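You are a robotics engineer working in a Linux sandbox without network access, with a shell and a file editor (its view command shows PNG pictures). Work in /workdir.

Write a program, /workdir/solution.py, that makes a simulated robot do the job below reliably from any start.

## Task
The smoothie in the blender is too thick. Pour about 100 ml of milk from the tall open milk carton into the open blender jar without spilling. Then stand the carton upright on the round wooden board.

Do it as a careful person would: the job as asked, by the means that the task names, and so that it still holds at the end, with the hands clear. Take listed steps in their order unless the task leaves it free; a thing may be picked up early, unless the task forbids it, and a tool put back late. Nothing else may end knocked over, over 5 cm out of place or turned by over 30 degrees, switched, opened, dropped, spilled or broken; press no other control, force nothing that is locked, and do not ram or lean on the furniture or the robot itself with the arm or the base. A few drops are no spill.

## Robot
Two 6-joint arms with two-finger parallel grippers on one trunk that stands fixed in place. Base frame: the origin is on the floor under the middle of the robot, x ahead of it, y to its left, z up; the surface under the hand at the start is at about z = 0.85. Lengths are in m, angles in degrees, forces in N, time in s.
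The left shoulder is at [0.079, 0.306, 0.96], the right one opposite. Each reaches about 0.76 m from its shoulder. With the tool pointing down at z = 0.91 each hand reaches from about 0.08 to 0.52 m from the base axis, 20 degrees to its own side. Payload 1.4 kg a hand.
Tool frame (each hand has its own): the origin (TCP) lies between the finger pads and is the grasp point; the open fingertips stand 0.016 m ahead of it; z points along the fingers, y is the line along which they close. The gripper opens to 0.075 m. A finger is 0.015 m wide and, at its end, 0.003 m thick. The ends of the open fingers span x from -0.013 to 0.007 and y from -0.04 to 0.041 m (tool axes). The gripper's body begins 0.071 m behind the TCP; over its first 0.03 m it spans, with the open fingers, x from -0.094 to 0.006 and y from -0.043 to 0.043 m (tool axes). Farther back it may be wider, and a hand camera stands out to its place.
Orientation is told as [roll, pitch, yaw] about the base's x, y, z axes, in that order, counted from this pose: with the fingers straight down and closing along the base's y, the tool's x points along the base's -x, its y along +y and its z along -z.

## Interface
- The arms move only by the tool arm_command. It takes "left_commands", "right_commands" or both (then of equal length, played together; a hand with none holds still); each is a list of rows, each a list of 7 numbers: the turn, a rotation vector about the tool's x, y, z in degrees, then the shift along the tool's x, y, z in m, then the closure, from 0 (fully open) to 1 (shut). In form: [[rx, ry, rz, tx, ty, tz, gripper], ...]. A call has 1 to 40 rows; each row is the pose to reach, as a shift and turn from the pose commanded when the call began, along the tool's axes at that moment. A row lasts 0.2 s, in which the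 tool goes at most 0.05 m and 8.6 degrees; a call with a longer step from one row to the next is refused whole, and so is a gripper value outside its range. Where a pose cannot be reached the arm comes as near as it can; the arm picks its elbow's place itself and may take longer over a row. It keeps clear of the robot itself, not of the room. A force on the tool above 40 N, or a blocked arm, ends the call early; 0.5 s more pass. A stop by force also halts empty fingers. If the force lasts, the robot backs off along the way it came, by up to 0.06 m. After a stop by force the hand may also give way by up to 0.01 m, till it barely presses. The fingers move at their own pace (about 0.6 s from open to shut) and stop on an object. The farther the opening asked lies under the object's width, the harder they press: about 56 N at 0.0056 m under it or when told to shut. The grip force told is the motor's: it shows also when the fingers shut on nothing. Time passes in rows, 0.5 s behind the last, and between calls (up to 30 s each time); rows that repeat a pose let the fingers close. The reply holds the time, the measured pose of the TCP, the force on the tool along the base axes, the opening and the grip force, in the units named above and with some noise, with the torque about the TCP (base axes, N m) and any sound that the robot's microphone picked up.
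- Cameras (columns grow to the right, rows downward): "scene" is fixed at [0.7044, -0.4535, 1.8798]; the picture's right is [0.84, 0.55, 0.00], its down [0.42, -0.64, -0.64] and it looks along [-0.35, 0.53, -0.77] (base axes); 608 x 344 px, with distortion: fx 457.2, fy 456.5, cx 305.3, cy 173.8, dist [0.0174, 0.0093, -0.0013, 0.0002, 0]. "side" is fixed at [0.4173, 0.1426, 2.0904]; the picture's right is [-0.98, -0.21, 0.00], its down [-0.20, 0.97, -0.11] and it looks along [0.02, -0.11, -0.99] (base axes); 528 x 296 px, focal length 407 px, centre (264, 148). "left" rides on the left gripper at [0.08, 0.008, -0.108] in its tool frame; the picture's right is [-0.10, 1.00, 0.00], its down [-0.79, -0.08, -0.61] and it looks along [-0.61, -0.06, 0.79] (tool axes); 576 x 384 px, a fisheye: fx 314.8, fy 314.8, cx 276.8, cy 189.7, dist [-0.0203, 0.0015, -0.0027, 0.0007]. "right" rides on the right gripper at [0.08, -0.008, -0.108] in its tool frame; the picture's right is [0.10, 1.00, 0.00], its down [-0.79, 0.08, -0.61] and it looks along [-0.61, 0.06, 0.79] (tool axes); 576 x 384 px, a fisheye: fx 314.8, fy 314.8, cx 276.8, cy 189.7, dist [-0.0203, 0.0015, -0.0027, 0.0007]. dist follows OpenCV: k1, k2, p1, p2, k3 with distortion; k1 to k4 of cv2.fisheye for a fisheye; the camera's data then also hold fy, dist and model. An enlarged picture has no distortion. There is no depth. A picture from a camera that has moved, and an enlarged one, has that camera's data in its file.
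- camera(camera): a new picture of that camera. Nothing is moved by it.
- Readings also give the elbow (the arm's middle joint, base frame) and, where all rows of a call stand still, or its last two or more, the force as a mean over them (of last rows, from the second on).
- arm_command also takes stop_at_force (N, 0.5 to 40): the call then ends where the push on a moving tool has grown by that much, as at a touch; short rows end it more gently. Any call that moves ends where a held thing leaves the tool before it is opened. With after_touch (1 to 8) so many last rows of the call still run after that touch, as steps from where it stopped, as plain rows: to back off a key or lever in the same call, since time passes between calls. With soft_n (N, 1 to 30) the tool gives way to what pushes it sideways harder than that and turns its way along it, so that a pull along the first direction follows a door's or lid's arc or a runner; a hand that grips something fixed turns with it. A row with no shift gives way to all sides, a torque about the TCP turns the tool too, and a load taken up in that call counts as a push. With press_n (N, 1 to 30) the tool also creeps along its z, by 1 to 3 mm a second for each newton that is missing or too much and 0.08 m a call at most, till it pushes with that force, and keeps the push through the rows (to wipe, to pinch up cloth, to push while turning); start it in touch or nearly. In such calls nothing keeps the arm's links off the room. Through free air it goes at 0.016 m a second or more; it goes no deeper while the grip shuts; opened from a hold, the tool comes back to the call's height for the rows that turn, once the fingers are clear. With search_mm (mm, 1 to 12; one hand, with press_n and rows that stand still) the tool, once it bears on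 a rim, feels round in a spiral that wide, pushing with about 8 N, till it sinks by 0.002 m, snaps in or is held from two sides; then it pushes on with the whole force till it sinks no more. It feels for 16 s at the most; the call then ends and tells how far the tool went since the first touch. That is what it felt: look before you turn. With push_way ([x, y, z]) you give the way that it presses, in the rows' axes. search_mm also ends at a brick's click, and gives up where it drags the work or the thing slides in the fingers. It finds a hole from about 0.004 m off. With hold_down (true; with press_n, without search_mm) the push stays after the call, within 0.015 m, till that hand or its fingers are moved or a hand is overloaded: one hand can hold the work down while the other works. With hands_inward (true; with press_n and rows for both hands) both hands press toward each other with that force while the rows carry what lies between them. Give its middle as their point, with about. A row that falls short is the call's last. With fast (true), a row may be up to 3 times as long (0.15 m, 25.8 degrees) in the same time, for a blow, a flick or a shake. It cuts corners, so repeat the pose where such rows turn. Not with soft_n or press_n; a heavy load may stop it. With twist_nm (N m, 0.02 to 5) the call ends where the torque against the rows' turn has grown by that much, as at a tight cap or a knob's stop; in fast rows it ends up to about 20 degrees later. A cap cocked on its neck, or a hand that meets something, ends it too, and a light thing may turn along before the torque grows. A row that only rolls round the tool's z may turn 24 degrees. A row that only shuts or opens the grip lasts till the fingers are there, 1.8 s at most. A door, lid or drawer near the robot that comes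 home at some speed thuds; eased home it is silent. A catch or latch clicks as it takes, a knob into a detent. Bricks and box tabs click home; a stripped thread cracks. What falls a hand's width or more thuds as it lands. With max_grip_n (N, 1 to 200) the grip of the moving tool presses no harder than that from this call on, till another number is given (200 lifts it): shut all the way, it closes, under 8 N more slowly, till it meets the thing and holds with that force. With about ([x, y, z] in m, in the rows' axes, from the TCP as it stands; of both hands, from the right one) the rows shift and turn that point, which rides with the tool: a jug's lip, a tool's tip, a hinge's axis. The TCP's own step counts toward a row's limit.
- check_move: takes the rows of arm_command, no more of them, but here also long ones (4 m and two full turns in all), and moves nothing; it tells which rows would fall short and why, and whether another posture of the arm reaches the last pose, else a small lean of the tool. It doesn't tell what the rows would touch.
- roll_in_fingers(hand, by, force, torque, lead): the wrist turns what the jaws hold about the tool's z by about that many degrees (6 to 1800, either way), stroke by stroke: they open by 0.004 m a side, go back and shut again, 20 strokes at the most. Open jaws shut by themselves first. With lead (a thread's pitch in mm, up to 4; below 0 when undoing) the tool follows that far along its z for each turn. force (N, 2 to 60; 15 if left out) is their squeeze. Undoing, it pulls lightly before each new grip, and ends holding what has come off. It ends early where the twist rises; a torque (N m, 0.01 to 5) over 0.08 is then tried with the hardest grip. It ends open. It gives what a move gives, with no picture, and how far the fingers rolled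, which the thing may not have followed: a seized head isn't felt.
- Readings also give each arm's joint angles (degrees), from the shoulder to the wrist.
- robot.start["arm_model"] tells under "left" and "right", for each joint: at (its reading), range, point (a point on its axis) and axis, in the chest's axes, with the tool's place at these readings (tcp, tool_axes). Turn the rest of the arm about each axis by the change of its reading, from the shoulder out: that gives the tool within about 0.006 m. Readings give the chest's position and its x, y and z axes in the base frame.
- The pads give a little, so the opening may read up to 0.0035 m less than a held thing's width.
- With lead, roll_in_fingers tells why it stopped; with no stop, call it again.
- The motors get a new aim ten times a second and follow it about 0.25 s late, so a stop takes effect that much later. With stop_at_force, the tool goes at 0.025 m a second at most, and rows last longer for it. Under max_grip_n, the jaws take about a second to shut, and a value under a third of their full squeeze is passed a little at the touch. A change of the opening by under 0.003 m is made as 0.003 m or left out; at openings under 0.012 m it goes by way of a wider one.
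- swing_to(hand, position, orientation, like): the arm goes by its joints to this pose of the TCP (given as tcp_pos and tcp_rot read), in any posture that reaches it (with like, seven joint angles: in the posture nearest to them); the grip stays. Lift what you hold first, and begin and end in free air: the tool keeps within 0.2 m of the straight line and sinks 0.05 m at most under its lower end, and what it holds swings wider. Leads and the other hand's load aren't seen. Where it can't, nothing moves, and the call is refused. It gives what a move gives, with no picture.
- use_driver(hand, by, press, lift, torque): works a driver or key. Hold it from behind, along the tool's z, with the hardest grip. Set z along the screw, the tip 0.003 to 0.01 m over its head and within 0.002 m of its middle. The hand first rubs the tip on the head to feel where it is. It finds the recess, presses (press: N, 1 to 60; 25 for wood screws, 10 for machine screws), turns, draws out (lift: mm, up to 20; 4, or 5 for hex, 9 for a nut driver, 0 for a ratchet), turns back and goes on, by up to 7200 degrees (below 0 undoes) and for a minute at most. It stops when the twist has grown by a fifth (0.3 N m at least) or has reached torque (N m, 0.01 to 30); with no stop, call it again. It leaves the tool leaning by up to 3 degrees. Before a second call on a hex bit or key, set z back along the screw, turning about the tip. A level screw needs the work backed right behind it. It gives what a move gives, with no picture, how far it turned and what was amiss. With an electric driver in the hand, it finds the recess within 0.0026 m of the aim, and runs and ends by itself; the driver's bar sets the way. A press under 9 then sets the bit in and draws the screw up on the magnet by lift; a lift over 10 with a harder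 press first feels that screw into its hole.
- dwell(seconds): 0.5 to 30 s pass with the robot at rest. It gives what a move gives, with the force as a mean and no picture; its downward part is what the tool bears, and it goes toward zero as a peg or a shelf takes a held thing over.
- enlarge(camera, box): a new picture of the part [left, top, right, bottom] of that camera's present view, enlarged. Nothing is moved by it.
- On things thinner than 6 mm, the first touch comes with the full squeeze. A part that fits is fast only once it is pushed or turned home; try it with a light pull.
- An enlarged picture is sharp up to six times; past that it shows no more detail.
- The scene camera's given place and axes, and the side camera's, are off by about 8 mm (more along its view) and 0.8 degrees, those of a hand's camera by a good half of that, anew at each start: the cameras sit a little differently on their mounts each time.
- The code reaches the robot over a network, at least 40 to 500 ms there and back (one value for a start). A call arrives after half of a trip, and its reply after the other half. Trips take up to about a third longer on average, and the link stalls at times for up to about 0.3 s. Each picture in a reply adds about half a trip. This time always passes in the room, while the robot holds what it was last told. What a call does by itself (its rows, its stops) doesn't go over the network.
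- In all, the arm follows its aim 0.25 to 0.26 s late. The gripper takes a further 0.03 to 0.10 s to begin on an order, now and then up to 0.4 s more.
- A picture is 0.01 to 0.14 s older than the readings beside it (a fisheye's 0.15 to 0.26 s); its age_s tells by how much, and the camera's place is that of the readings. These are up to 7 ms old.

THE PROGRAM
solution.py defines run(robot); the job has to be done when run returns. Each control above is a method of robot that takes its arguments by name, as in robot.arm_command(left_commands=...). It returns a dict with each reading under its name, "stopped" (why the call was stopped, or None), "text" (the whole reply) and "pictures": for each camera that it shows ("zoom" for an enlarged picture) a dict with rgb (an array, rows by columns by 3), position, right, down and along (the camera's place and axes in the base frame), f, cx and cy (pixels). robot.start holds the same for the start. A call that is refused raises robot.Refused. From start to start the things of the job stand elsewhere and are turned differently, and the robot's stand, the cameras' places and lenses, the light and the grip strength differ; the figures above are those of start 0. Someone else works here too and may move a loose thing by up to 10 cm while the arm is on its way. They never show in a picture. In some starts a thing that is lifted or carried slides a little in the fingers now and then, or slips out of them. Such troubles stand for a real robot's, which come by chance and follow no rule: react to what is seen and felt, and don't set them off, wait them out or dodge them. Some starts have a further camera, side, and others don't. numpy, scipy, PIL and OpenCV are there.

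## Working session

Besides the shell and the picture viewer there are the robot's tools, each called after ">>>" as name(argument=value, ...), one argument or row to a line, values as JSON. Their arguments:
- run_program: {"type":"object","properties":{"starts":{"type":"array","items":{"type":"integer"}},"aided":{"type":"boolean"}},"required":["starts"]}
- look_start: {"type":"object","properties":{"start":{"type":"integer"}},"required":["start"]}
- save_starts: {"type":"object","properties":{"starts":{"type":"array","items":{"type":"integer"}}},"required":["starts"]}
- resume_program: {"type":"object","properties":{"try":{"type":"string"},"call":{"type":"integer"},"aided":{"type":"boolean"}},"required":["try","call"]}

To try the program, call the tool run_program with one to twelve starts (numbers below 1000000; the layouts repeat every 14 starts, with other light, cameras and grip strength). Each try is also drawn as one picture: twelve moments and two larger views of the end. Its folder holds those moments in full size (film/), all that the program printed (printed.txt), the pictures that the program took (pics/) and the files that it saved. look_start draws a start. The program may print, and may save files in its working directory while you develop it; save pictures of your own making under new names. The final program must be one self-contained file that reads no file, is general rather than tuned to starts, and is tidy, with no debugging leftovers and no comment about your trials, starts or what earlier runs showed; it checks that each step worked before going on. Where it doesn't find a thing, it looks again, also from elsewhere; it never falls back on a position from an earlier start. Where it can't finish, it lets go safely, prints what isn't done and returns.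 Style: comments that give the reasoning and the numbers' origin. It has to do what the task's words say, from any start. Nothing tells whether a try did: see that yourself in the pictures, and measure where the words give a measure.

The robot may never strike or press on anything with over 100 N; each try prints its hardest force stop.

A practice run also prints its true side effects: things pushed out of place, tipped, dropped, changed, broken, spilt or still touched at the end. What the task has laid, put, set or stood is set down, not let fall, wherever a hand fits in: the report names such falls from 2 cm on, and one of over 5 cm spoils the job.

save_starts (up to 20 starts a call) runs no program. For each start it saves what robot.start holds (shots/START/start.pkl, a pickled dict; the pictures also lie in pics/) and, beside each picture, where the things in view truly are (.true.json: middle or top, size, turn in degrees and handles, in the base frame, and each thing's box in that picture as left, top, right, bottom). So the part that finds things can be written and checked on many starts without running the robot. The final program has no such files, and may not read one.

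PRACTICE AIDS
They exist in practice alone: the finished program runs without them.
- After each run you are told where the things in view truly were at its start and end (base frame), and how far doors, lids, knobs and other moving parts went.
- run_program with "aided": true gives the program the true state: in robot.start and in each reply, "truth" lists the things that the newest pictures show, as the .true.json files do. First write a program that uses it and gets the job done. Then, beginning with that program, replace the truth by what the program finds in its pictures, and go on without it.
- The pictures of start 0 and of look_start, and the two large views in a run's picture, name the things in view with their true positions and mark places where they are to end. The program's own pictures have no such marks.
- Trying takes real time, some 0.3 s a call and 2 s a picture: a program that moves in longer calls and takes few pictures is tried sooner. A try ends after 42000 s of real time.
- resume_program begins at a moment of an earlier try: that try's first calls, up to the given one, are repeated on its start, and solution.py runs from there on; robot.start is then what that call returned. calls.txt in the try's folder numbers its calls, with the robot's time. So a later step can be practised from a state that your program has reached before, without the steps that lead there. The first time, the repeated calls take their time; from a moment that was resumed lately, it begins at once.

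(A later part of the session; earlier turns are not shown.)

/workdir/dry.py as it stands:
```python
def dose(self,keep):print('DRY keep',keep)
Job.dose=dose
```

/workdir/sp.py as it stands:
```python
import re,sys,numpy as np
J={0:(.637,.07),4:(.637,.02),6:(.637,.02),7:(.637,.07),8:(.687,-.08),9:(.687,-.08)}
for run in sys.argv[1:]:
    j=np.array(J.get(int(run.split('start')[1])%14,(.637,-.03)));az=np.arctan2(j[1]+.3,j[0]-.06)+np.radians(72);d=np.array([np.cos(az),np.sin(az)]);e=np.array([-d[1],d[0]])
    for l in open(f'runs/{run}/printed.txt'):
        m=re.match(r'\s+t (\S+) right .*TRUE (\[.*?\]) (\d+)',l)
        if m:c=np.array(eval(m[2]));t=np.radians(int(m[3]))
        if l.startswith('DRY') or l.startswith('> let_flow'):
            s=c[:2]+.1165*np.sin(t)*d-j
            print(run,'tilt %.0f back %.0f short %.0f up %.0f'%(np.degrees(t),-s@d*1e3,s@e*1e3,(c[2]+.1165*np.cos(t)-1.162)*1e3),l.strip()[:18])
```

```bash
cd /workdir && cat src/e_arm.py src/f_gauge.py
```

```text
# ---------------------------------------------------------------- the arms

class Trouble(Exception):
    """A step didn't work."""


TOOL_DOWN = np.diag([-1.0, 1, -1])                          # orientation [0, 0, 0]
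TOOL_LEVEL = np.array([[0, 0, 1.0], [0, 1, 0], [-1, 0, 0]])   # fingers ahead, camera below
JOINT_LOW = np.array([-148, -88, 2, -88, 2, -118.0])
JOINT_HIGH = np.array([173, 118, 175, 88, 178, 118.0])
AIM_LOW = np.array([-147, -87, 19, -87, 3, -117.0])         # the elbow is straight at 14
JOINT_STIFFNESS = np.array([80, 80, 80, 10, 10, 10.0])     # N m/rad, from the sag under load
JOINT_FRICTION = np.array([0, 1.1, 0.9, 0.9, 0, 0])        # degrees of lag, loaded and far out
ROW_TIME = 0.2


def tool_axes(heading, pitch):
    """Fingers toward heading and pitched down, closing level."""
    return rot(Z, heading) @ rot(Y, pitch) @ TOOL_LEVEL


def eased(count):
    """Fractions of a move that start and end gently."""
    t = np.arange(1, count + 1) / count
    return t * t * (3 - 2 * t)


class Arm:
    """One arm: kinematics, moves and its hand camera.

    read is the tool's pose by the motors; aim is the commanded one, from which
    the rows of a call count. The soft joints keep the two apart."""

    def __init__(self, robot, hand):
        self.robot, self.hand = robot, hand
        self.sign = 1 if hand == "right" else -1
        self.base = np.array([0.06, -0.3 * self.sign, 0.96])
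        self.take(robot.start)
        self.aim = self.goal = self.read
        self.closure, self.load, self.trim = 0.0, 0.0, np.zeros(6)
        self.told_mount, self.true_mount = self.calibrate(robot.start["pictures"][hand])

    def take(self, reply):
        def value(name):
            return reply[f"{self.hand}_{name}"]
        turn = Rotation.from_euler("xyz", value("tcp_rot"), degrees=True).as_matrix()
        self.read = Pose(value("tcp_pos"), turn @ TOOL_DOWN)
        self.q = np.delete(value("joint angles"), 2)
        self.width = value("grip_width")
        self.time = reply["time_s"]

    def chain(self, q):
        """The tool's pose and each joint's (point, axis). Lengths are from arm_model."""
        s = self.sign
        pose, hinges = Pose(self.base), []
        for axis, angle, link in (
                (s * Z, q[0], (0.02, 0, 0)), (Y, q[1], (0, 0, 0.264)),
                (Y, q[2] - 90, (0.245, 0, 0.06)), (Y, q[3], (0.074, 0, 0)),
                (-s * Z, q[4] - 90, (0, 0, 0)), (s * X, q[5], (0.1664, 0, -0.044))):
            hinges.append((pose.p, pose.R @ axis))
            pose = pose @ Pose(R=rot(axis, angle)) @ Pose(link)
        return pose @ Pose(R=TOOL_LEVEL), hinges

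    def sag(self, q):
        """Degrees that each joint yields to one kilogram between the fingers."""
        tool, hinges = self.chain(q)
        torques = [axis @ np.cross(tool.p - point, -9.81 * Z) for point, axis in hinges]
        return np.degrees(torques / JOINT_STIFFNESS)

    def joints(self, pose):
        """The six joint angles for a pose with the elbow up, or None if out of reach."""
        wrist = pose @ (-0.044, 0, -0.1664) - self.base
        heading = bearing(wrist)
        pitch, yaw, roll = Rotation.from_matrix(
            rot(Z, -heading) @ pose.R @ TOOL_LEVEL.T).as_euler("YZX")
        out = np.hypot(*wrist[:2]) - 0.02 - 0.074 * np.cos(pitch)
        up = wrist[2] + 0.074 * np.sin(pitch)
        upper, fore = 0.264, np.hypot(0.245, 0.06)
        cosine = (out ** 2 + up ** 2 - upper ** 2 - fore ** 2) / (2 * upper * fore)
        if abs(cosine) > 0.998:
            return None
        bend = np.arccos(cosine)
        shoulder = np.arctan2(out, up) - np.arctan2(fore * np.sin(bend), upper + fore * cosine)
        elbow = bend + np.arctan2(0.06, 0.245)
        rest = [shoulder, elbow, pitch - shoulder - elbow + np.pi / 2,
                np.pi / 2 - self.sign * yaw, self.sign * roll]
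        return np.r_[self.sign * heading, np.degrees(rest)]

    def room(self, pose):
        """Degrees left to the nearest joint's end; below 0 the pose can't be taken."""
        q = self.joints(pose)
        return -90.0 if q is None else min((q - JOINT_LOW).min(), (JOINT_HIGH - q).min())

    def rows(self, aims):
        steps = [self.aim.inv() @ pose for pose in aims]
        return {f"{self.hand}_commands":
                [[*turn_of(s.R).tolist(), *s.p.tolist(), float(self.closure)] for s in steps]}

    def play(self, aims, **options):
        """Command these poses, one a row."""
        for first in range(0, len(aims), 40):
            part = aims[first:first + 40]
            reply = self.robot.arm_command(**self.rows(part), **options)
            self.take(reply)
            short = [reply[key] for key in reply if key.startswith(f"{self.hand} hand")]
            if reply["stopped"] or short:
                self.settle()
                raise Trouble(f"the {self.hand} arm stopped: {reply['stopped'] or short[0]}")
            self.aim = part[-1]

    def settle(self):
        """After a move has failed, work the aim out anew from where the arm comes to rest."""
        self.take(self.robot.dwell(seconds=3))      # long enough for emptied jaws to shut
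        self.aim = self.chain(self.q - self.gripping() * self.load * self.sag(self.q))[0]
        self.take_stock()

    def take_stock(self):
        """Go on from where the hand really is, with the load that it really bears."""
        self.goal = self.read
        self.load = np.clip(self.weigh(), 0, 1.1) if self.gripping() else 0.0
        self.trim = self.joints(self.aim) - self.q + self.load * self.sag(self.q)

    def gripping(self):
        return self.closure > 0 and self.width > 0.01

    def free(self, pose):
        """Whether the hand can go there without meeting the robot itself."""
        return (self.room(pose) > 0
                and "every row is in reach" in self.robot.check_move(**self.rows([pose])))

    def follow(self, path, speed, spin, rest=1, load=None, trim=None, firmly=False):
        """Lead the reading along path(t), t from 0 to 1, within speed (m/s) and spin (deg/s).

        The aim is set off against the sag, which passes over to that of a new load
        (kg) and trim (degrees a joint) on the way.

        Far out, friction holds the hand back by up to 35 mm. On top of a full carton's
        sag that can pass the 0.14 m at which a call ends as blocked, and the arm then
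        drops. So firmly, each joint is pushed the way it goes, and relieved at the end."""
        load = self.load if load is None else load
        trim = JOINT_FRICTION / 2 if firmly else self.trim if trim is None else trim

        def joints(t):
            q = self.joints(path(t))
            if q is None:
                raise Trouble(f"the {self.hand} arm can't reach {path(t).p.round(2)}")
            return q

        def aim(t, push=None):
            q = joints(t)
            q -= (self.load + t * (load - self.load)) * self.sag(q)
            q += self.trim + t * (trim - self.trim) if push is None else push
            return self.chain(np.clip(q, AIM_LOW, JOINT_HIGH - 1))[0]

        marks = [self.aim] + [aim(t) for t in np.linspace(0, 1, 13)[1:]]
        gaps = np.array([a.gap(b) for a, b in zip(marks, marks[1:])])
        seconds = 1.5 * 12 * (gaps / (speed, spin)).max()   # an eased move peaks at 1.5 times its mean
        aims, push, last = [], self.trim, self.q
        for t in [*eased(int(seconds / ROW_TIME) + 1)] + [1] * rest:
            push = np.clip(push + 1.5 * (joints(t) - last), -JOINT_FRICTION, JOINT_FRICTION)
            last = joints(t)
            aims.append(aim(t, push if firmly else None))
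        self.play(aims + [aim(1)] * firmly)
        self.goal, self.load, self.trim = path(1), load, trim

    def move(self, goal, speed=0.15, spin=30, **options):
        """Straight to goal."""
        start = self.goal
        self.follow(lambda t: start.blend(goal, t), speed, spin, **options)

    def swing(self, goal, speed=0.2):
        """To goal by the joints, which stays within reach all the way."""
        a, b = self.joints(self.goal), self.joints(goal)
        if a is None or self.room(goal) < 0:
            raise Trouble(f"the {self.hand} arm can't reach {goal.p.round(2)}")
        self.follow(lambda t: self.chain(a + t * (b - a))[0], speed, 36, trim=np.zeros(6))

    def new_trim(self):
        """The trim that makes up for most of what the joints' friction holds back now."""
        return np.clip(self.trim + 0.8 * (self.joints(self.goal) - self.q), -4, 4)

    def steer(self, goal, speed):
        self.move(goal, speed, trim=self.new_trim())

    def weigh(self):
        """Kilograms in the hand, by the sag; friction leaves it about 0.1 uncertain."""
        sag = self.sag(self.q)
        return sag @ (self.q - self.joints(self.aim)) / (sag @ sag)

    def lightened(self):
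        """Whether something else has taken over a good part of the load."""
        return self.weigh() < self.load - 0.25

    def grip(self, closure, **options):
        self.closure = closure
        self.play([self.aim] * 7, **options)

    def calibrate(self, picture):
        """How the camera sits on the hand: as told, and by the open fingers in its picture."""
        view = View(picture)
        found = fit(FINGERS, view, self.read, 0.004, 0.4)
        tool = found.pose if found.edge > 0.4 else self.read
        return self.read.inv() @ view.pose, tool.inv() @ view.pose

    def look(self, box=None):
        """A picture from the hand camera, enlarged to box if one is given."""
        if box is None:
            view = View(self.robot.camera(camera=self.hand)["pictures"][self.hand])
        else:
            view = View(self.robot.enlarge(camera=self.hand, box=box)["pictures"]["zoom"])
        self.read = view.pose @ self.told_mount.inv()
        view.pose = self.read @ self.true_mount
        for outline in GRIPPER_OUTLINES:
            closed = np.vstack([outline, outline[:1]])
            points = np.vstack([np.linspace(a, b, 8) for a, b in zip(closed, closed[1:])])
            polygon = view.pixels(self.read @ points).round().astype(np.int32)
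            cv2.fillPoly(view.clear, [polygon], 0)
            cv2.polylines(view.clear, [polygon], True, 0, int(view.f[0] / 45))
        return view


# What the fingers and the gripper's body hide from the hand camera, in the tool frame.
_FINGER = np.array([[5, 72, -55], [5, 47, -13], [5, 41.5, 16], [7.5, 37.5, 12.5], [-4, 37.5, 12],
                    [-18, 37.5, -4], [-60, 37.5, -70]]) / 1000
GRIPPER_OUTLINES = [_FINGER, _FINGER * [1, -1, 1],
                    np.array([[5, 70, -58], [5, -70, -58], [5, -70, -105], [5, 70, -105]]) / 1000]


# ---------------------------------------------------------------- measuring the milk

# The jar's printed scale: how far under the rim the marks for 250 to 1250 ml lie.
JAR_VOLUME = np.polynomial.Polynomial.fit([-0.123, -0.0895, -0.062, -0.038, -0.0175],
                                          [250, 500, 750, 1000, 1250], 2)
JAR_INSIDE = ([-0.16, -0.1065, -0.01], [0.043, 0.048, 0.065])      # heights and radii


def kept_at(tilt):
    """Millilitres that the carton can keep at a tilt: its volume below the spout's lip."""
    across, along = np.mgrid[-1:1:100j, -1:1:200j] * np.reshape([CARTON_HALF, CARTON_TOP], (2, 1, 1))
    sin, cos = np.sin(np.radians(tilt)), np.cos(np.radians(tilt))
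    below = along * cos - across * sin < SPOUT[2] * cos - 0.01 * sin
    return 8e6 * CARTON_HALF ** 2 * CARTON_TOP * below.mean()


TILTS = np.arange(104, 39, -1.0)
KEPT = [kept_at(tilt) for tilt in TILTS]


def tilt_to_keep(millilitres):
    return float(np.interp(millilitres, KEPT, TILTS))


def sight_jar(arm, guess, box=None, shift=0.025, turn=3):
    """The jar's pose in the frame of that arm's readings, by its hand camera."""
    view = arm.look(box)
    eye = view.pose.p - guess.p
    shape = jar_shape(eye)
    # The edges round the collar look alike; its colour tells which is which.
    bands = [ring(radius, z, 8, bearing(eye) - 60, 120)
             for radius, z in ((0.055, -0.188), (0.055, -0.176), (0.047, -0.163), (0.045, -0.15))]
    shape.patch("black", np.vstack(bands), [1] * 16 + [-1] * 16)
    found = fit(shape, view, guess, shift, (turn, turn, 0), draws=12000)
    if found.edge < THE_JAR.least_edge or found.colour < 2 * THE_JAR.least_colour:
        raise Trouble(f"the {arm.hand} camera doesn't see the jar where it was")
    return found.pose


class Gauge:
    """The free hand's camera, trained on the jar from the side opposite the carton."""

    def __init__(self, arm, place):
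        # From 0.25 m the jar and the spout over it just fit between the fingers, and
        # the hand stays higher than the jug and the glasses.
        post = Pose(0.25 * toward(130) - 0.03 * Z, tool_axes(-50, 29))
        self.arm = arm
        arm.swing(place @ post)
        jar = sight_jar(arm, place)
        arm.swing(jar @ post)
        self.box = [130, 0, 430, 300]
        self.jar = sight_jar(arm, jar, self.box, 0.005, 1)
        self.look()

    def look(self):
        self.view = self.arm.look(self.box)
        shape = jar_shape(self.view.pose.p - self.jar.p)
        if shape.match(self.view, self.jar.p[None], self.jar.R[None], 0)[1] < 0.3:
            raise Trouble("the jar has moved")

    def volume(self):
        """Millilitres in the jar in the last picture.

        The jar's near wall is unrolled into a strip, from above its shaded foot. The
        smoothie's side is even and its surface speckled, so the level is the lowest row
        from which on most columns keep changing."""
        front = bearing(self.jar.inv() @ self.view.pose.p)
        heights = np.arange(-0.14, -0.03, 0.00025)
        wall = [ring(np.interp(z, *JAR_INSIDE), z, 100, front - 50, 100) for z in heights]
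        strip = sample(np.sqrt(self.view.rgb) * 16, self.view.pixels(self.jar @ wall))
        strip = cv2.GaussianBlur(strip, (0, 0), 2, sigmaY=1.5)
        change = np.median(np.linalg.norm(np.gradient(strip, axis=0), axis=2), axis=1)
        # The camera's grain gives 0.1 to 0.4, the surface over 1.1 even when blurred.
        grain = np.median(change[:60])
        edges = np.flatnonzero(median_filter(change, 21) > np.hypot(0.55, 1.8 * grain))
        if not len(edges):
            raise Trouble("the level in the jar can't be seen")
        return JAR_VOLUME(heights[edges[0]])

    def spout_miss(self, meant):
        """How far the spout lies from where the pose meant (jar frame) would put it.

        None if it isn't in sight. Only the part across the line of sight is told; one
        camera can't judge the rest."""
        guess = self.jar @ meant
        found = fit(TOP, self.view, guess, 0.012, 2.5, colour_weight=0.5)
        if found.edge < 0.3 or found.colour < 0.1:      # glare can whiten the green top
            return None
        ray = unit(found.pose @ SPOUT - self.view.pose.p)
        to_guess = guess @ SPOUT - self.view.pose.p
        return self.jar.R.T @ (ray * (ray @ to_guess) - to_guess)
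```

```bash
cd /workdir && cat src/g_job.py
```

```text
# ---------------------------------------------------------------- the job

WANTED = 100            # ml
CLOSE_ENOUGH = 10       # ml; about the least that one more tip of the carton adds
ATTEMPTS = 12           # each slide in the fingers costs one
GRASP_PITCH = 12        # degrees; keeps the hand camera, which hangs below, off the table
GRIP_FORCE = 25         # N; the jaws give 3 less. The carton slips under 10 and dents over 26.
AIR = 0.04              # carried this low, a carton that slips out lands on its foot
LANE = 0.21             # before the jar, midway between the blender and the table's edge
BETWEEN_FINGERS = [150, 0, 410, 310]    # that part of the hand camera's picture

# The spout's way to the jar's middle, by the carton's tilt. The carton's underside keeps
# 3 cm from the rim. The spout is inside the rim from 52 degrees on, where a carton that is
# 95 % full starts to run, and then goes on to the middle, because slow milk creeps back
# along the carton before it drips.
WAY_TILT = (45, 52, 60, 75, 90, 105)
WAY_BACK = (0.10, 0.055, 0.02, 0.008, 0.008, 0.008)
WAY_UP = (0.10, 0.10, 0.103, 0.079, 0.062, 0.05)


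def upright(pose, height):
    return Pose([*pose.p[:2], height], rot(Z, bearing(pose.R[:, 0])))


def level_length(v):
    return np.hypot(v[0], v[1])


class Job:
    """The right hand works the carton; the left one only carries a camera."""

    def __init__(self, robot):
        self.robot = robot
        self.arm, self.eye = Arm(robot, "right"), Arm(robot, "left")
        self.room_cameras = [name for name in ("scene", "side") if name in robot.start["pictures"]]
        self.held = None            # the carton's pose in the tool frame
        self.floor = None           # the height of its middle where it stood
        self.weight = None          # kg, before any milk was poured
        self.wrist_error = None     # degrees of pitch and roll that the readings miss
        self.jar = None             # in the frame of the right arm's readings
        self.way = None             # the frame of the spout's way, within the jar's
        self.tilt = None            # set while the carton is on that way
        self.gauge = self.first_volume = None
        self.poured = 0.0
        self.pour_over = self.on_board = False

    # ---- finding

    def spot(self, thing, view):
        for found in candidates(thing, view):
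            if found.edge >= thing.least_edge and found.colour >= thing.least_colour:
                return upright(found.pose, thing.height)
        return None

    def room_views(self):
        for name in self.room_cameras:
            yield View(self.robot.camera(camera=name)["pictures"][name])

    def all_views(self):
        """The room's cameras, the left hand's from two places, and the room's again."""
        yield from self.room_views()
        for heading, pitch, height in ((-15, 66, 0.13), (-40, 50, 0.19)):
            self.park(self.eye, heading, pitch, height)
            view = self.eye.look()
            self.park(self.eye)
            yield view
        yield from self.room_views()

    def find(self, *things):
        """Where the things stand now, all by one picture."""
        for view in self.all_views():
            places = [self.spot(thing, view) for thing in things]
            if all(places):
                return places
        raise Trouble(f"no camera shows the {' and the '.join(t.name for t in things)} standing")

    # ---- free moves

    def rise(self, arm, carton):
        """Up from the table, edging away from the carton if it stands close by."""
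        start = arm.goal.p
        goal = np.r_[start[:2], 1.13]
        if carton and abs(goal[1] - carton.p[1]) < 0.15:
            goal[1] = carton.p[1] + 0.15 * np.sign(goal[1] - carton.p[1])
        heading = bearing(goal - arm.base)
        for point in ([*goal[:2], (start[2] + goal[2]) / 2], goal):
            # The fingers point as far down as the wrist allows, so the hand stays slim.
            poses = [Pose(point, tool_axes(heading, pitch)) for pitch in range(90, 0, -1)]
            arm.swing(max(poses, key=lambda pose: min(arm.room(pose), 1.5)))

    def park(self, arm, heading=None, pitch=55, height=0.19):
        """Folded over the shoulder, short of the table and out of the cameras' way."""
        if heading is None:
            heading = 10 if arm is self.arm else 30
        arm.swing(Pose(arm.base + 0.18 * toward(heading) + height * Z, tool_axes(heading, pitch)))

    def prepare(self):
        carton = self.spot(THE_CARTON, View(self.robot.start["pictures"]["scene"]))
        for arm in (self.arm, self.eye):
            self.rise(arm, carton)
            self.park(arm)

    def standing(self, point):
        """The tool's pose at point that holds the carton plumb, with the wrist straight."""
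        pitch, roll = self.wrist_error
        plumb = rot(Z, bearing(point - self.arm.base)) @ rot(Y, -pitch)
        return Pose(point, plumb @ self.held.R.T @ rot(Z, -roll))

    def over(self, point, air):
        """The point for the tool that leaves so much air under the carton."""
        return np.r_[point[:2], self.floor + self.held.inv().p[2] + air]

    def carry(self, point):
        """Low and slowly, in legs too short to drag the carton over should it slide down."""
        arm = self.arm
        end = self.over(point, AIR)
        legs = int(level_length(end - arm.goal.p) / 0.045) + 1
        for stop in np.linspace(self.over(arm.goal.p, AIR), end, legs + 1)[1:]:
            last = arm.goal
            arm.move(self.standing(stop), speed=0.06)
            if arm.lightened():
                arm.move(last.blend(arm.goal, 0.5), speed=0.06)
                raise Trouble("the carton has slid down onto the table")

    # ---- taking the carton

    def sight_carton(self, guess, box, shift, turn, least_colour=-1):
        found = fit(CARTON, self.arm.look(box), guess, shift, turn, draws=4000 if box else 12000)
        # Something else is being taken for the carton if it is far beyond what was allowed for.
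        distance, angle = guess.gap(found.pose)
        if (found.edge < 0.33 or found.colour < least_colour
                or distance > 5 * np.max(shift) or angle > 5 * np.max(turn)):
            raise Trouble("the carton isn't where it was")
        return found.pose

    def stand_off(self, carton, back, up, pitch, least=0.06):
        """A tool pose in the carton's frame, less far back if the shoulder is in the way."""
        stand = Pose((-back, 0, up), tool_axes(0, pitch))
        while -stand.p[0] > least and not self.arm.free(carton @ stand.shifted(-0.01 * X)):
            stand = stand.shifted(0.01 * X)
        return stand

    def approach(self, carton):
        """Bring the open fingers round the carton at half its height; returns its pose.

        The room's cameras and the readings disagree by up to 3 cm and 6 degrees, so the
        hand camera takes over as soon as it faces the carton."""
        arm = self.arm
        for _ in range(3):
            quarters = round((bearing(carton.p - arm.base) - bearing(carton.R[:, 0])) / 90)
            facing = carton @ Pose(R=rot(Z, 90 * quarters))
            arm.swing(facing @ self.stand_off(facing, 0.165, 0.065, 42))
            carton = self.sight_carton(facing, None, 0.02, (3, 3, 5), least_colour=0.5)
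            distance, angle = facing.gap(carton)
            if distance < 0.03 and angle < 8:
                break
        arm.steer(carton @ self.stand_off(carton, 0.09, 0.03, 22), speed=0.1)
        carton = self.sight_carton(carton, BETWEEN_FINGERS, 0.005, (1.2, 1.2, 0.7))
        # The open fingers clear the carton by 4.5 mm a side, so they are centred anew at
        # each step. Its ends are out of sight from here on: height and yaw are kept.
        for back in (0.065, 0.03, 0):
            stand = self.stand_off(carton, back, 0, GRASP_PITCH)
            for _ in range(4):
                arm.steer(carton @ stand, speed=0.1 if back > 0.05 else 0.05)
                carton = self.sight_carton(carton, BETWEEN_FINGERS, (0.004, 0.004, 0), (1, 1, 0))
                tool = carton.inv() @ arm.read
                askew = np.abs(turn_of(tool.R @ stand.R.T)[[0, 2]]).max()
                if abs(tool.p[1]) < 0.0015 and abs(tool.p[0] - stand.p[0]) < 0.006 and askew < 1.5:
                    break
        return carton

    def pick_up(self, place):
        arm = self.arm
        carton = self.approach(place)
        self.held, self.floor = arm.read.inv() @ carton, carton.p[2]
        # The carton stands plumb, so its seeming lean is the wrist's error.
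        lean = np.cross([toward(arm.q[0] + 90), arm.read.R[:, 2]], carton.R[:, 2]).T[:2]
        self.wrist_error = np.degrees(np.linalg.lstsq(lean, -carton.R[:2, 2], rcond=0.2)[0])
        arm.grip(1.0, max_grip_n=GRIP_FORCE)
        self.check_hold()
        # The weight is first guessed (a carton three quarters full), then taken from the
        # sag. It is the same at both heights only if the carton hangs free.
        weights = []
        for _ in range(2):
            arm.move(arm.goal.shifted(AIR / 2 * Z), speed=0.05, load=0.8)
            weights.append(arm.weigh())
        if min(weights) < 0.15 or not -0.15 < weights[1] - weights[0] < 0.08:
            raise Trouble("the carton slides in the fingers instead of rising")
        arm.move(arm.goal, speed=0.05, load=np.mean(weights))
        self.weight = arm.load + self.poured / 1000
        self.check_hold()

    def check_hold(self):
        """See how the carton sits in the fingers now; it may have shifted or swung."""
        arm = self.arm
        if abs(arm.width - 2 * CARTON_HALF) > 0.007:
            raise Trouble("the carton isn't squarely between the fingers")
        carton = self.sight_carton(arm.read @ self.held, BETWEEN_FINGERS, (0.007, 0.002, 0), (0.5, 4, 0))
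        self.held = arm.read.inv() @ carton
        tool = self.held.inv()
        if abs(tool.p[0]) > 0.02 or tool.gap(Pose(R=tool_axes(0, GRASP_PITCH)))[1] > 9:
            raise Trouble("the carton has swung round in the fingers")

    def check_slide(self, most):
        """The other hand's camera sees the carton's ends, and so how far it has slid down.

        The jar, which both hands have seen, ties their frames together."""
        guess = self.gauge.jar @ self.jar.inv() @ self.arm.read @ self.held
        found = fit(CARTON, self.eye.look(), guess, (0.02, 0.01, 0.03), (2, 2, 3), 0.5, draws=12000)
        if found.edge < 0.25 or found.colour < 0.3:
            raise Trouble("the left camera doesn't see the carton in the right hand")
        self.held = self.held @ Pose((guess.inv() @ found.pose.p) * Z)
        if abs(self.held.inv().p[2]) > most:
            raise Trouble("the carton has slid down in the fingers")

    # ---- pouring

    def survey(self, place, carton):
        """Let both hands see the jar while they are still empty, and read its level."""
        arm = self.arm
        heading = bearing(place.p - arm.base)
        # The hand stays 7 cm higher than the carton and looks past it, 9 cm from its middle.
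        posts = [Pose(place.p - 0.27 * toward(way) + 0.015 * Z, tool_axes(way, 44))
                 for way in heading + np.array([0, 8, -8, 16, -16, 24, -24])]
        arm.swing(max(posts, key=lambda post: (arm.room(post) > 5,
                                               min(abs((post.inv() @ carton.p)[1]), 0.09))))
        self.jar = sight_jar(arm, place)
        self.park(arm)
        # Tipping 72 degrees to the left of the arm's line is a roll of the wrist, and puts
        # the spout farthest out: 0.70 m, of which 3 cm are kept for corrections.
        short = np.clip(level_length(self.jar.p - arm.base) - 0.67, 0, 0.025)
        self.way = Pose(-short * toward(heading), rot(Z, heading + 72))
        self.gauge = Gauge(self.eye, place)
        if self.first_volume is None:
            self.first_volume = self.gauge.volume()
        self.poured = self.gauge.volume() - self.first_volume
        self.pour_over = WANTED - self.poured < CLOSE_ENOUGH

    def beside(self):
        """In the lane, as far to the jar's right as the hand is when the spout's way begins."""
        return self.jar.p - (LANE, 0.19, 0)

    def carton_at(self, tilt):
        """The carton's pose in the jar's frame at that point of the spout's way."""
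        back, up = (np.interp(tilt, WAY_TILT, way) for way in (WAY_BACK, WAY_UP))
        # 10 degrees of spin about its own axis lower the wrist, which then reaches farther.
        R = rot(Y, tilt) @ rot(Z, -90 - 10)
        return self.way @ Pose((-back, 0, up) - R @ SPOUT, R)

    def tip(self, tilt, spin=25, **options):
        """Along the spout's way to a new tilt, joining the way if the hand is off it."""
        first = self.tilt

        def tool(t):
            return self.jar @ self.carton_at(first + t * (tilt - first)) @ self.held.inv()

        off = tool(0).inv() @ self.arm.goal
        self.arm.follow(lambda t: tool(t) @ off.blend(Pose(), t), 0.12, spin,
                        firmly=True, **options)
        self.tilt = tilt

    def leave_jar(self):
        if self.tilt is not None and self.arm.gripping():
            self.tip(WAY_TILT[0])
            self.arm.move(self.standing(self.over(self.beside(), AIR + 0.01)), speed=0.1,
                          load=self.weight - self.poured / 1000, trim=np.zeros(6))
        self.tilt = None

    def line_up(self):
        """Shift the carton till the gauge's camera sees the spout where it belongs."""
        for _ in range(5):
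            self.gauge.look()
            miss = self.gauge.spout_miss(self.carton_at(self.tilt))
            if miss is None or np.linalg.norm(miss) > 0.05:
                continue
            if np.linalg.norm(miss) < 0.01:
                return
            self.jar = self.jar.shifted(-miss)
            self.tip(self.tilt)
        raise Trouble("the spout won't come over the jar")

    def cut_off(self):
        """Tip back, which stops the milk at once, and read the level when it is calm."""
        self.tip(max(self.tilt - 12, 55), spin=40)
        self.robot.dwell(seconds=1.5)
        self.gauge.look()
        self.poured = self.gauge.volume() - self.first_volume

    def let_flow(self, keep):
        """Tip on step by step till the jar is about to have enough. Returns the ml/s.

        The steps go by keep, the millilitres that the carton could keep at its tilt,
        since a degree frees 5 ml from a full carton but 30 ml from a half-full one."""
        times, amounts, flow, started, doubts = [], [], 0.0, None, 0
        while keep > KEPT[0]:
            self.tip(tilt_to_keep(keep), rest=0)
            self.gauge.look()
            miss = self.gauge.spout_miss(self.carton_at(self.tilt))
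            doubts = doubts + 1 if miss is None or np.linalg.norm(miss) > 0.025 else 0
            if doubts > 1:      # the stream can mislead a single fit
                raise Trouble("the spout has strayed from the jar's middle")
            times.append(self.arm.time)
            amounts.append(self.gauge.volume() - self.first_volume)
            if len(times) > 2:
                # Waves put a reading up to 12 ml off; a line through five evens that out.
                flow, amount = np.polyfit(np.subtract(times[-5:], times[-1]), amounts[-5:], 1)
                flow = np.clip(flow, 0.1, 20)
                # The picture's age and the way over the network take 0.6 of a round; the
                # arm's lag, the tipping back and the milk's fall take 0.7 s more.
                round_time = np.median(np.diff(times[-5:]))
                left = (WANTED - amount) / flow - 0.6 * round_time - 0.7
                if left < 0.8 * round_time:
                    time.sleep(max(left, 0))
                    break
                if started is None and amount - amounts[0] > 20:
                    started = keep
                if started is not None and started - keep > 2 * WANTED:
                    break       # much more is let go than is seen to arrive: read it when calm
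            keep -= np.clip(30 - 2 * flow, 0, 25)       # settles at about 9 ml/s
        return flow

    def dose(self, keep):
        """Pour what is wanted, and make up a shortfall with short timed tips."""
        try:
            flow = max(self.let_flow(keep), 7)
            tilt = self.tilt
        finally:
            self.cut_off()
        for _ in range(4):
            missing = WANTED - self.poured
            if missing < CLOSE_ENOUGH:
                break
            # The milk runs for about a second even if the carton is tipped back at once.
            self.tip(tilt, spin=12, rest=int(np.clip(missing / flow - 1, 0, 4) / ROW_TIME))
            self.cut_off()
            tilt += 0.7

    def pour(self):
        arm = self.arm
        self.carry(self.beside())
        self.gauge.look()
        self.check_hold()
        # Held more than 3 cm off its middle, the tipped carton would twist the wrist.
        self.check_slide(0.03)
        self.tilt = WAY_TILT[0]
        for tilt in (WAY_TILT[0], 60):
            self.tip(tilt)
            self.line_up()
        self.dose(min(1000 * arm.load + 40, kept_at(62)))
        self.pour_over = True
        self.leave_jar()
        self.check_hold()
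        self.check_slide(0.05)

    # ---- putting it down

    def set_down(self):
        """Lower the carton till it stops following, hand its weight over and let go.

        The arm gives 8 mm a newton, so its own sag tells a touch better than its force."""
        arm = self.arm
        heights = [arm.read.p[2]]
        # The first two steps go into turning the joints' friction round.
        while len(heights) < 5 or heights[-3] - heights[-1] > 0.008:
            if arm.goal.p[2] < TABLE + CARTON_TOP - 0.07:
                raise Trouble("the carton meets nothing to stand on")
            arm.move(arm.goal.shifted(-0.01 * Z), speed=0.04)
            heights.append(arm.read.p[2])
        arm.move(Pose(arm.read.p, arm.goal.R), speed=0.06, load=0.0, trim=np.zeros(6))
        if arm.weigh() > 0.2:
            raise Trouble("the carton still hangs in the hand")
        self.let_go()

    def let_go(self):
        """Open, draw straight back till the fingers are clear, and park."""
        arm = self.arm
        if arm.closure:
            arm.grip(0.0)
        if arm.goal.R[2, 2] > -0.6:     # pitched under 37 degrees, so it is out by the carton
            frame = Pose(arm.goal.p, rot(Z, bearing(arm.goal.R[:, 2])))
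            clear = frame @ self.stand_off(frame, 0.065, 0.005, GRASP_PITCH, least=0.01)
            arm.move(Pose(clear.p, arm.goal.R), speed=0.05, load=0.0)
            arm.move(frame @ self.stand_off(frame, 0.15, 0.08, 42, least=0.01))
        self.park(arm)

    def place_on_board(self):
        arm = self.arm
        self.park(self.eye)
        board, = self.find(THE_BOARD)
        short_of_it = board.p[1] - BOARD_RADIUS - 0.07
        if arm.goal.p[1] < short_of_it - 0.02:
            self.carry([self.beside()[0], short_of_it])
            self.check_hold()
        # 6 cm of air allow for the sag at full reach and for some more sliding.
        air = BOARD_HEIGHT + 0.06
        arm.move(self.standing(self.over(arm.goal.p, air)), speed=0.06)
        for _ in range(3):
            if arm.lightened():
                raise Trouble("the carton has slid down onto what is under it")
            arm.move(self.standing(self.over(board.p, air)), speed=0.08)
            before, (board,) = board, self.find(THE_BOARD)
            if before.gap(board)[0] < 0.03:
                self.set_down()
                return
        raise Trouble("the board doesn't stay in one place")

    def check_end(self):
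        raised = THE_CARTON._replace(height=THE_CARTON.height + BOARD_HEIGHT)
        carton, board = self.find(raised, THE_BOARD)
        if level_length(carton.p - board.p) > BOARD_RADIUS - np.sqrt(2) * CARTON_HALF:
            raise Trouble("the carton doesn't stand wholly on the board")
        self.on_board = True

    # ---- the whole

    def work(self):
        carton, = self.find(THE_CARTON)
        if not self.pour_over:
            self.survey(*self.find(THE_JAR), carton)
        self.pick_up(carton)
        if not self.pour_over:
            self.pour()
        self.place_on_board()
        self.check_end()

    def recover(self):
        """Stand the carton down and park, so that the work can start over."""
        self.leave_jar()
        self.arm.take_stock()
        if self.arm.load > 0.15:
            self.set_down()
        else:
            self.let_go()
        self.park(self.eye)

    def attempt(self, step):
        try:
            step()
        except (Trouble, self.robot.Refused) as trouble:
            print(f"Trouble: {trouble}.")
            return False
        return True


def run(robot):
    job = Job(robot)
    job.attempt(job.prepare)
    for _ in range(ATTEMPTS):
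        if job.attempt(job.work):
            break
        if not any(job.attempt(job.recover) for _ in range(3)):
            break
    print(f"About {job.poured:.0f} ml of milk went into the jar.")
    if abs(job.poured - WANTED) > 2 * CLOSE_ENOUGH:
        print(f"Not done: that isn't the {WANTED} ml asked for.")
    if not job.on_board:
        print("Not done: the carton isn't seen to stand on the board.")
```

```bash
cd /workdir && cat src/*.py dbg.py dry.py > solution.py && python3 -c "import solution" && cat ov.sh lg.sh gs.py pm.py
```

```text
#!/bin/bash
R=$(ls runs | grep ^$1); python3 sp.py $R 2>/dev/null | cut -c5-; grep -H -E 'Trouble|CRASH' runs/$1*/printed.txt | sed 's/runs.//; s/.printed.txt//'
for r in $R; do echo ${r:4} $(./lg.sh $r | grep -E 'sight_jar|check_slide e' | awk '{print $4 $5}') '|' $(./lg.sh $r | grep -E '= (volume|wrist)' | head -3 | sed 's/ t .*//; s/= [a-z]*//; s/\.[0-9]*//g') '|' $(./lg.sh $r | grep -E '= weigh' | awk '{printf "%d ",$3*100}'); done
#!/bin/bash
# lg.sh run [v]: the printout without blank lines (and without readings unless v)
if [ -n "$2" ]; then grep -v '^\s*$' runs/$1/printed.txt | tr -s ' '; else grep -v '^\s*$' runs/$1/printed.txt | grep -v '^      t ' | tr -s ' '; fi
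exec(open('dev.py').read())
def strip_of(g):
    front = bearing(g.jar.inv() @ g.view.pose.p)
    heights = np.arange(-0.150, -0.03, 0.00025)
    wall = [ring(np.interp(z, *JAR_INSIDE), z, 100, front - 50, 100) for z in heights]
    return sample(g.view.rgb, g.view.pixels(g.jar @ wall))
if __name__=='__main__':
    ims=[]
    for run in sys.argv[1:]:
        r=pickle.load(open(f'runs/{run}/rec.pkl','rb'))
        for x in (r[0],r[-1]):
            g=gauge_of(x);s=np.ascontiguousarray(strip_of(g)[::-1].astype(np.uint8));cv2.putText(s,run.split('start')[1]+':%.0f'%g.volume(),(2,14),0,.45,(255,0,0));ims.append(s)
        print(run,[round(gauge_of(x).volume()) for x in r])
    cv2.imwrite('pics/m2.png',np.hstack(ims)[...,::-1])
import pickle,sys,cv2,numpy as np
r=pickle.load(open('runs/%s/rec.pkl'%sys.argv[1],'rb'))
ims=[]
for i in map(int,sys.argv[2:]):
    im=np.ascontiguousarray(cv2.imdecode(r[i]['png'],1)[::-1,::-1,::-1][:460,150:430]);cv2.putText(im,str(r[i]['t']),(2,14),0,.5,(0,0,255));ims.append(im)
cv2.imwrite('pics/m2.png',np.hstack(ims));print(len(r))
```

>>> run_program(
  starts=[5],
  aided=true,
)

```text
start 5: the program ran to its end; ended at 168 s after 126 calls; force stops 0; side effects: none; picture: runs/021_start5/film.png
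truly, at the start (base frame, m): milk carton middle [0.481, -0.135, 0.966], turned -130.0 degrees; blender jar middle [0.637, -0.03, 1.068], turned -90.0 degrees; round wooden board middle [0.41, 0.15, 0.865], turned -90.0 degrees; blender speed dial middle [0.567, -0.079, 0.89], turned to 0.0 degrees (shut 0.0, open 100.0); tall glass middle [0.59, 0.38, 0.918], turned -90.0 degrees; plastic milk jug middle [0.611, 0.255, 0.925], turned 120.0 degrees; top drawer middle [0.508, 0.55, 0.728], slid to 0.0 (shut 0.0, open 0.475); blender base middle [0.638, -0.031, 0.919], turned -90.0 degrees; blender cord middle [0.648, -0.582, 0.863]; spoon middle [0.62, 0.48, 0.859], turned 4.0 degrees; tall glass middle [0.71, 0.35, 0.918], turned -90.0 degrees; right cupboard door middle [0.309, -0.349, 0.481], turned to 0.0 degrees (shut 0.0, open 108.0); second drawer middle [0.508, 0.55, 0.596], slid to 0.0 (shut 0.0, open 0.475); microwave door middle [0.801, -0.431, 0.984], turned to 0.0 degrees (shut 0.0, open 100.0)
truly, at the end (base frame, m): milk carton middle [0.441, 0.134, 0.996], turned -129.0 degrees; blender jar middle [0.637, -0.03, 1.068], turned -90.0 degrees; round wooden board middle [0.41, 0.15, 0.865], turned -90.0 degrees; tall glass middle [0.59, 0.38, 0.918], turned -90.0 degrees
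truly, parts that move: blender speed dial turns from 0 (shut) to 100 (open) degrees: 0 at the start, 0 to 0 on the way, 0 at the end; top drawer slides from 0 (shut) to 475 (open) mm: 0 at the start, 0 to 0 on the way, 0 at the end; right cupboard door turns from 0 (shut) to 108 (open) degrees: 0 at the start, 0 to 0 on the way, 0 at the end; second drawer slides from 0 (shut) to 475 (open) mm: 0 at the start, 0 to 0 on the way, 0 at the end; microwave door turns from 0 (shut) to 100 (open) degrees: 0 at the start, 0 to 0 on the way, 0 at the end; pulse button slides from 0 (shut) to 3 (open) mm: -0 at the start, -0 to -0 on the way, -0 at the end; food processor dial turns from 0 (shut) to 60 (open) degrees: 0 at the start, 0 to 0 on the way, 0 at the end; microwave turntable turns from 0 (shut) to 90 (open) degrees: 0 at the start, 0 to 0 on the way, 0 at the end
```

```bash
cd /workdir && ./ov.sh 021; ls runs | tail -3; cat src/*.py dbg.py > solution.py && python3 -c "import solution"
```

```text
start5 tilt 59 back 37 short -0 up 103 DRY keep 783.97732
021_start5:Trouble: the carton slides in the fingers instead of rising.
start5 e0.57c1.80 e0.62c1.68 e0.50c1.73 e0.64c1.84 e0.62c1.70 e0.49c1.72 e0.52c1.00 e0.47c0.85 | 351 351 349 | 75 33 33 -9 76 71 79 74 77 68 69 69 76 -12
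020_start5
020_start6
021_start5
```

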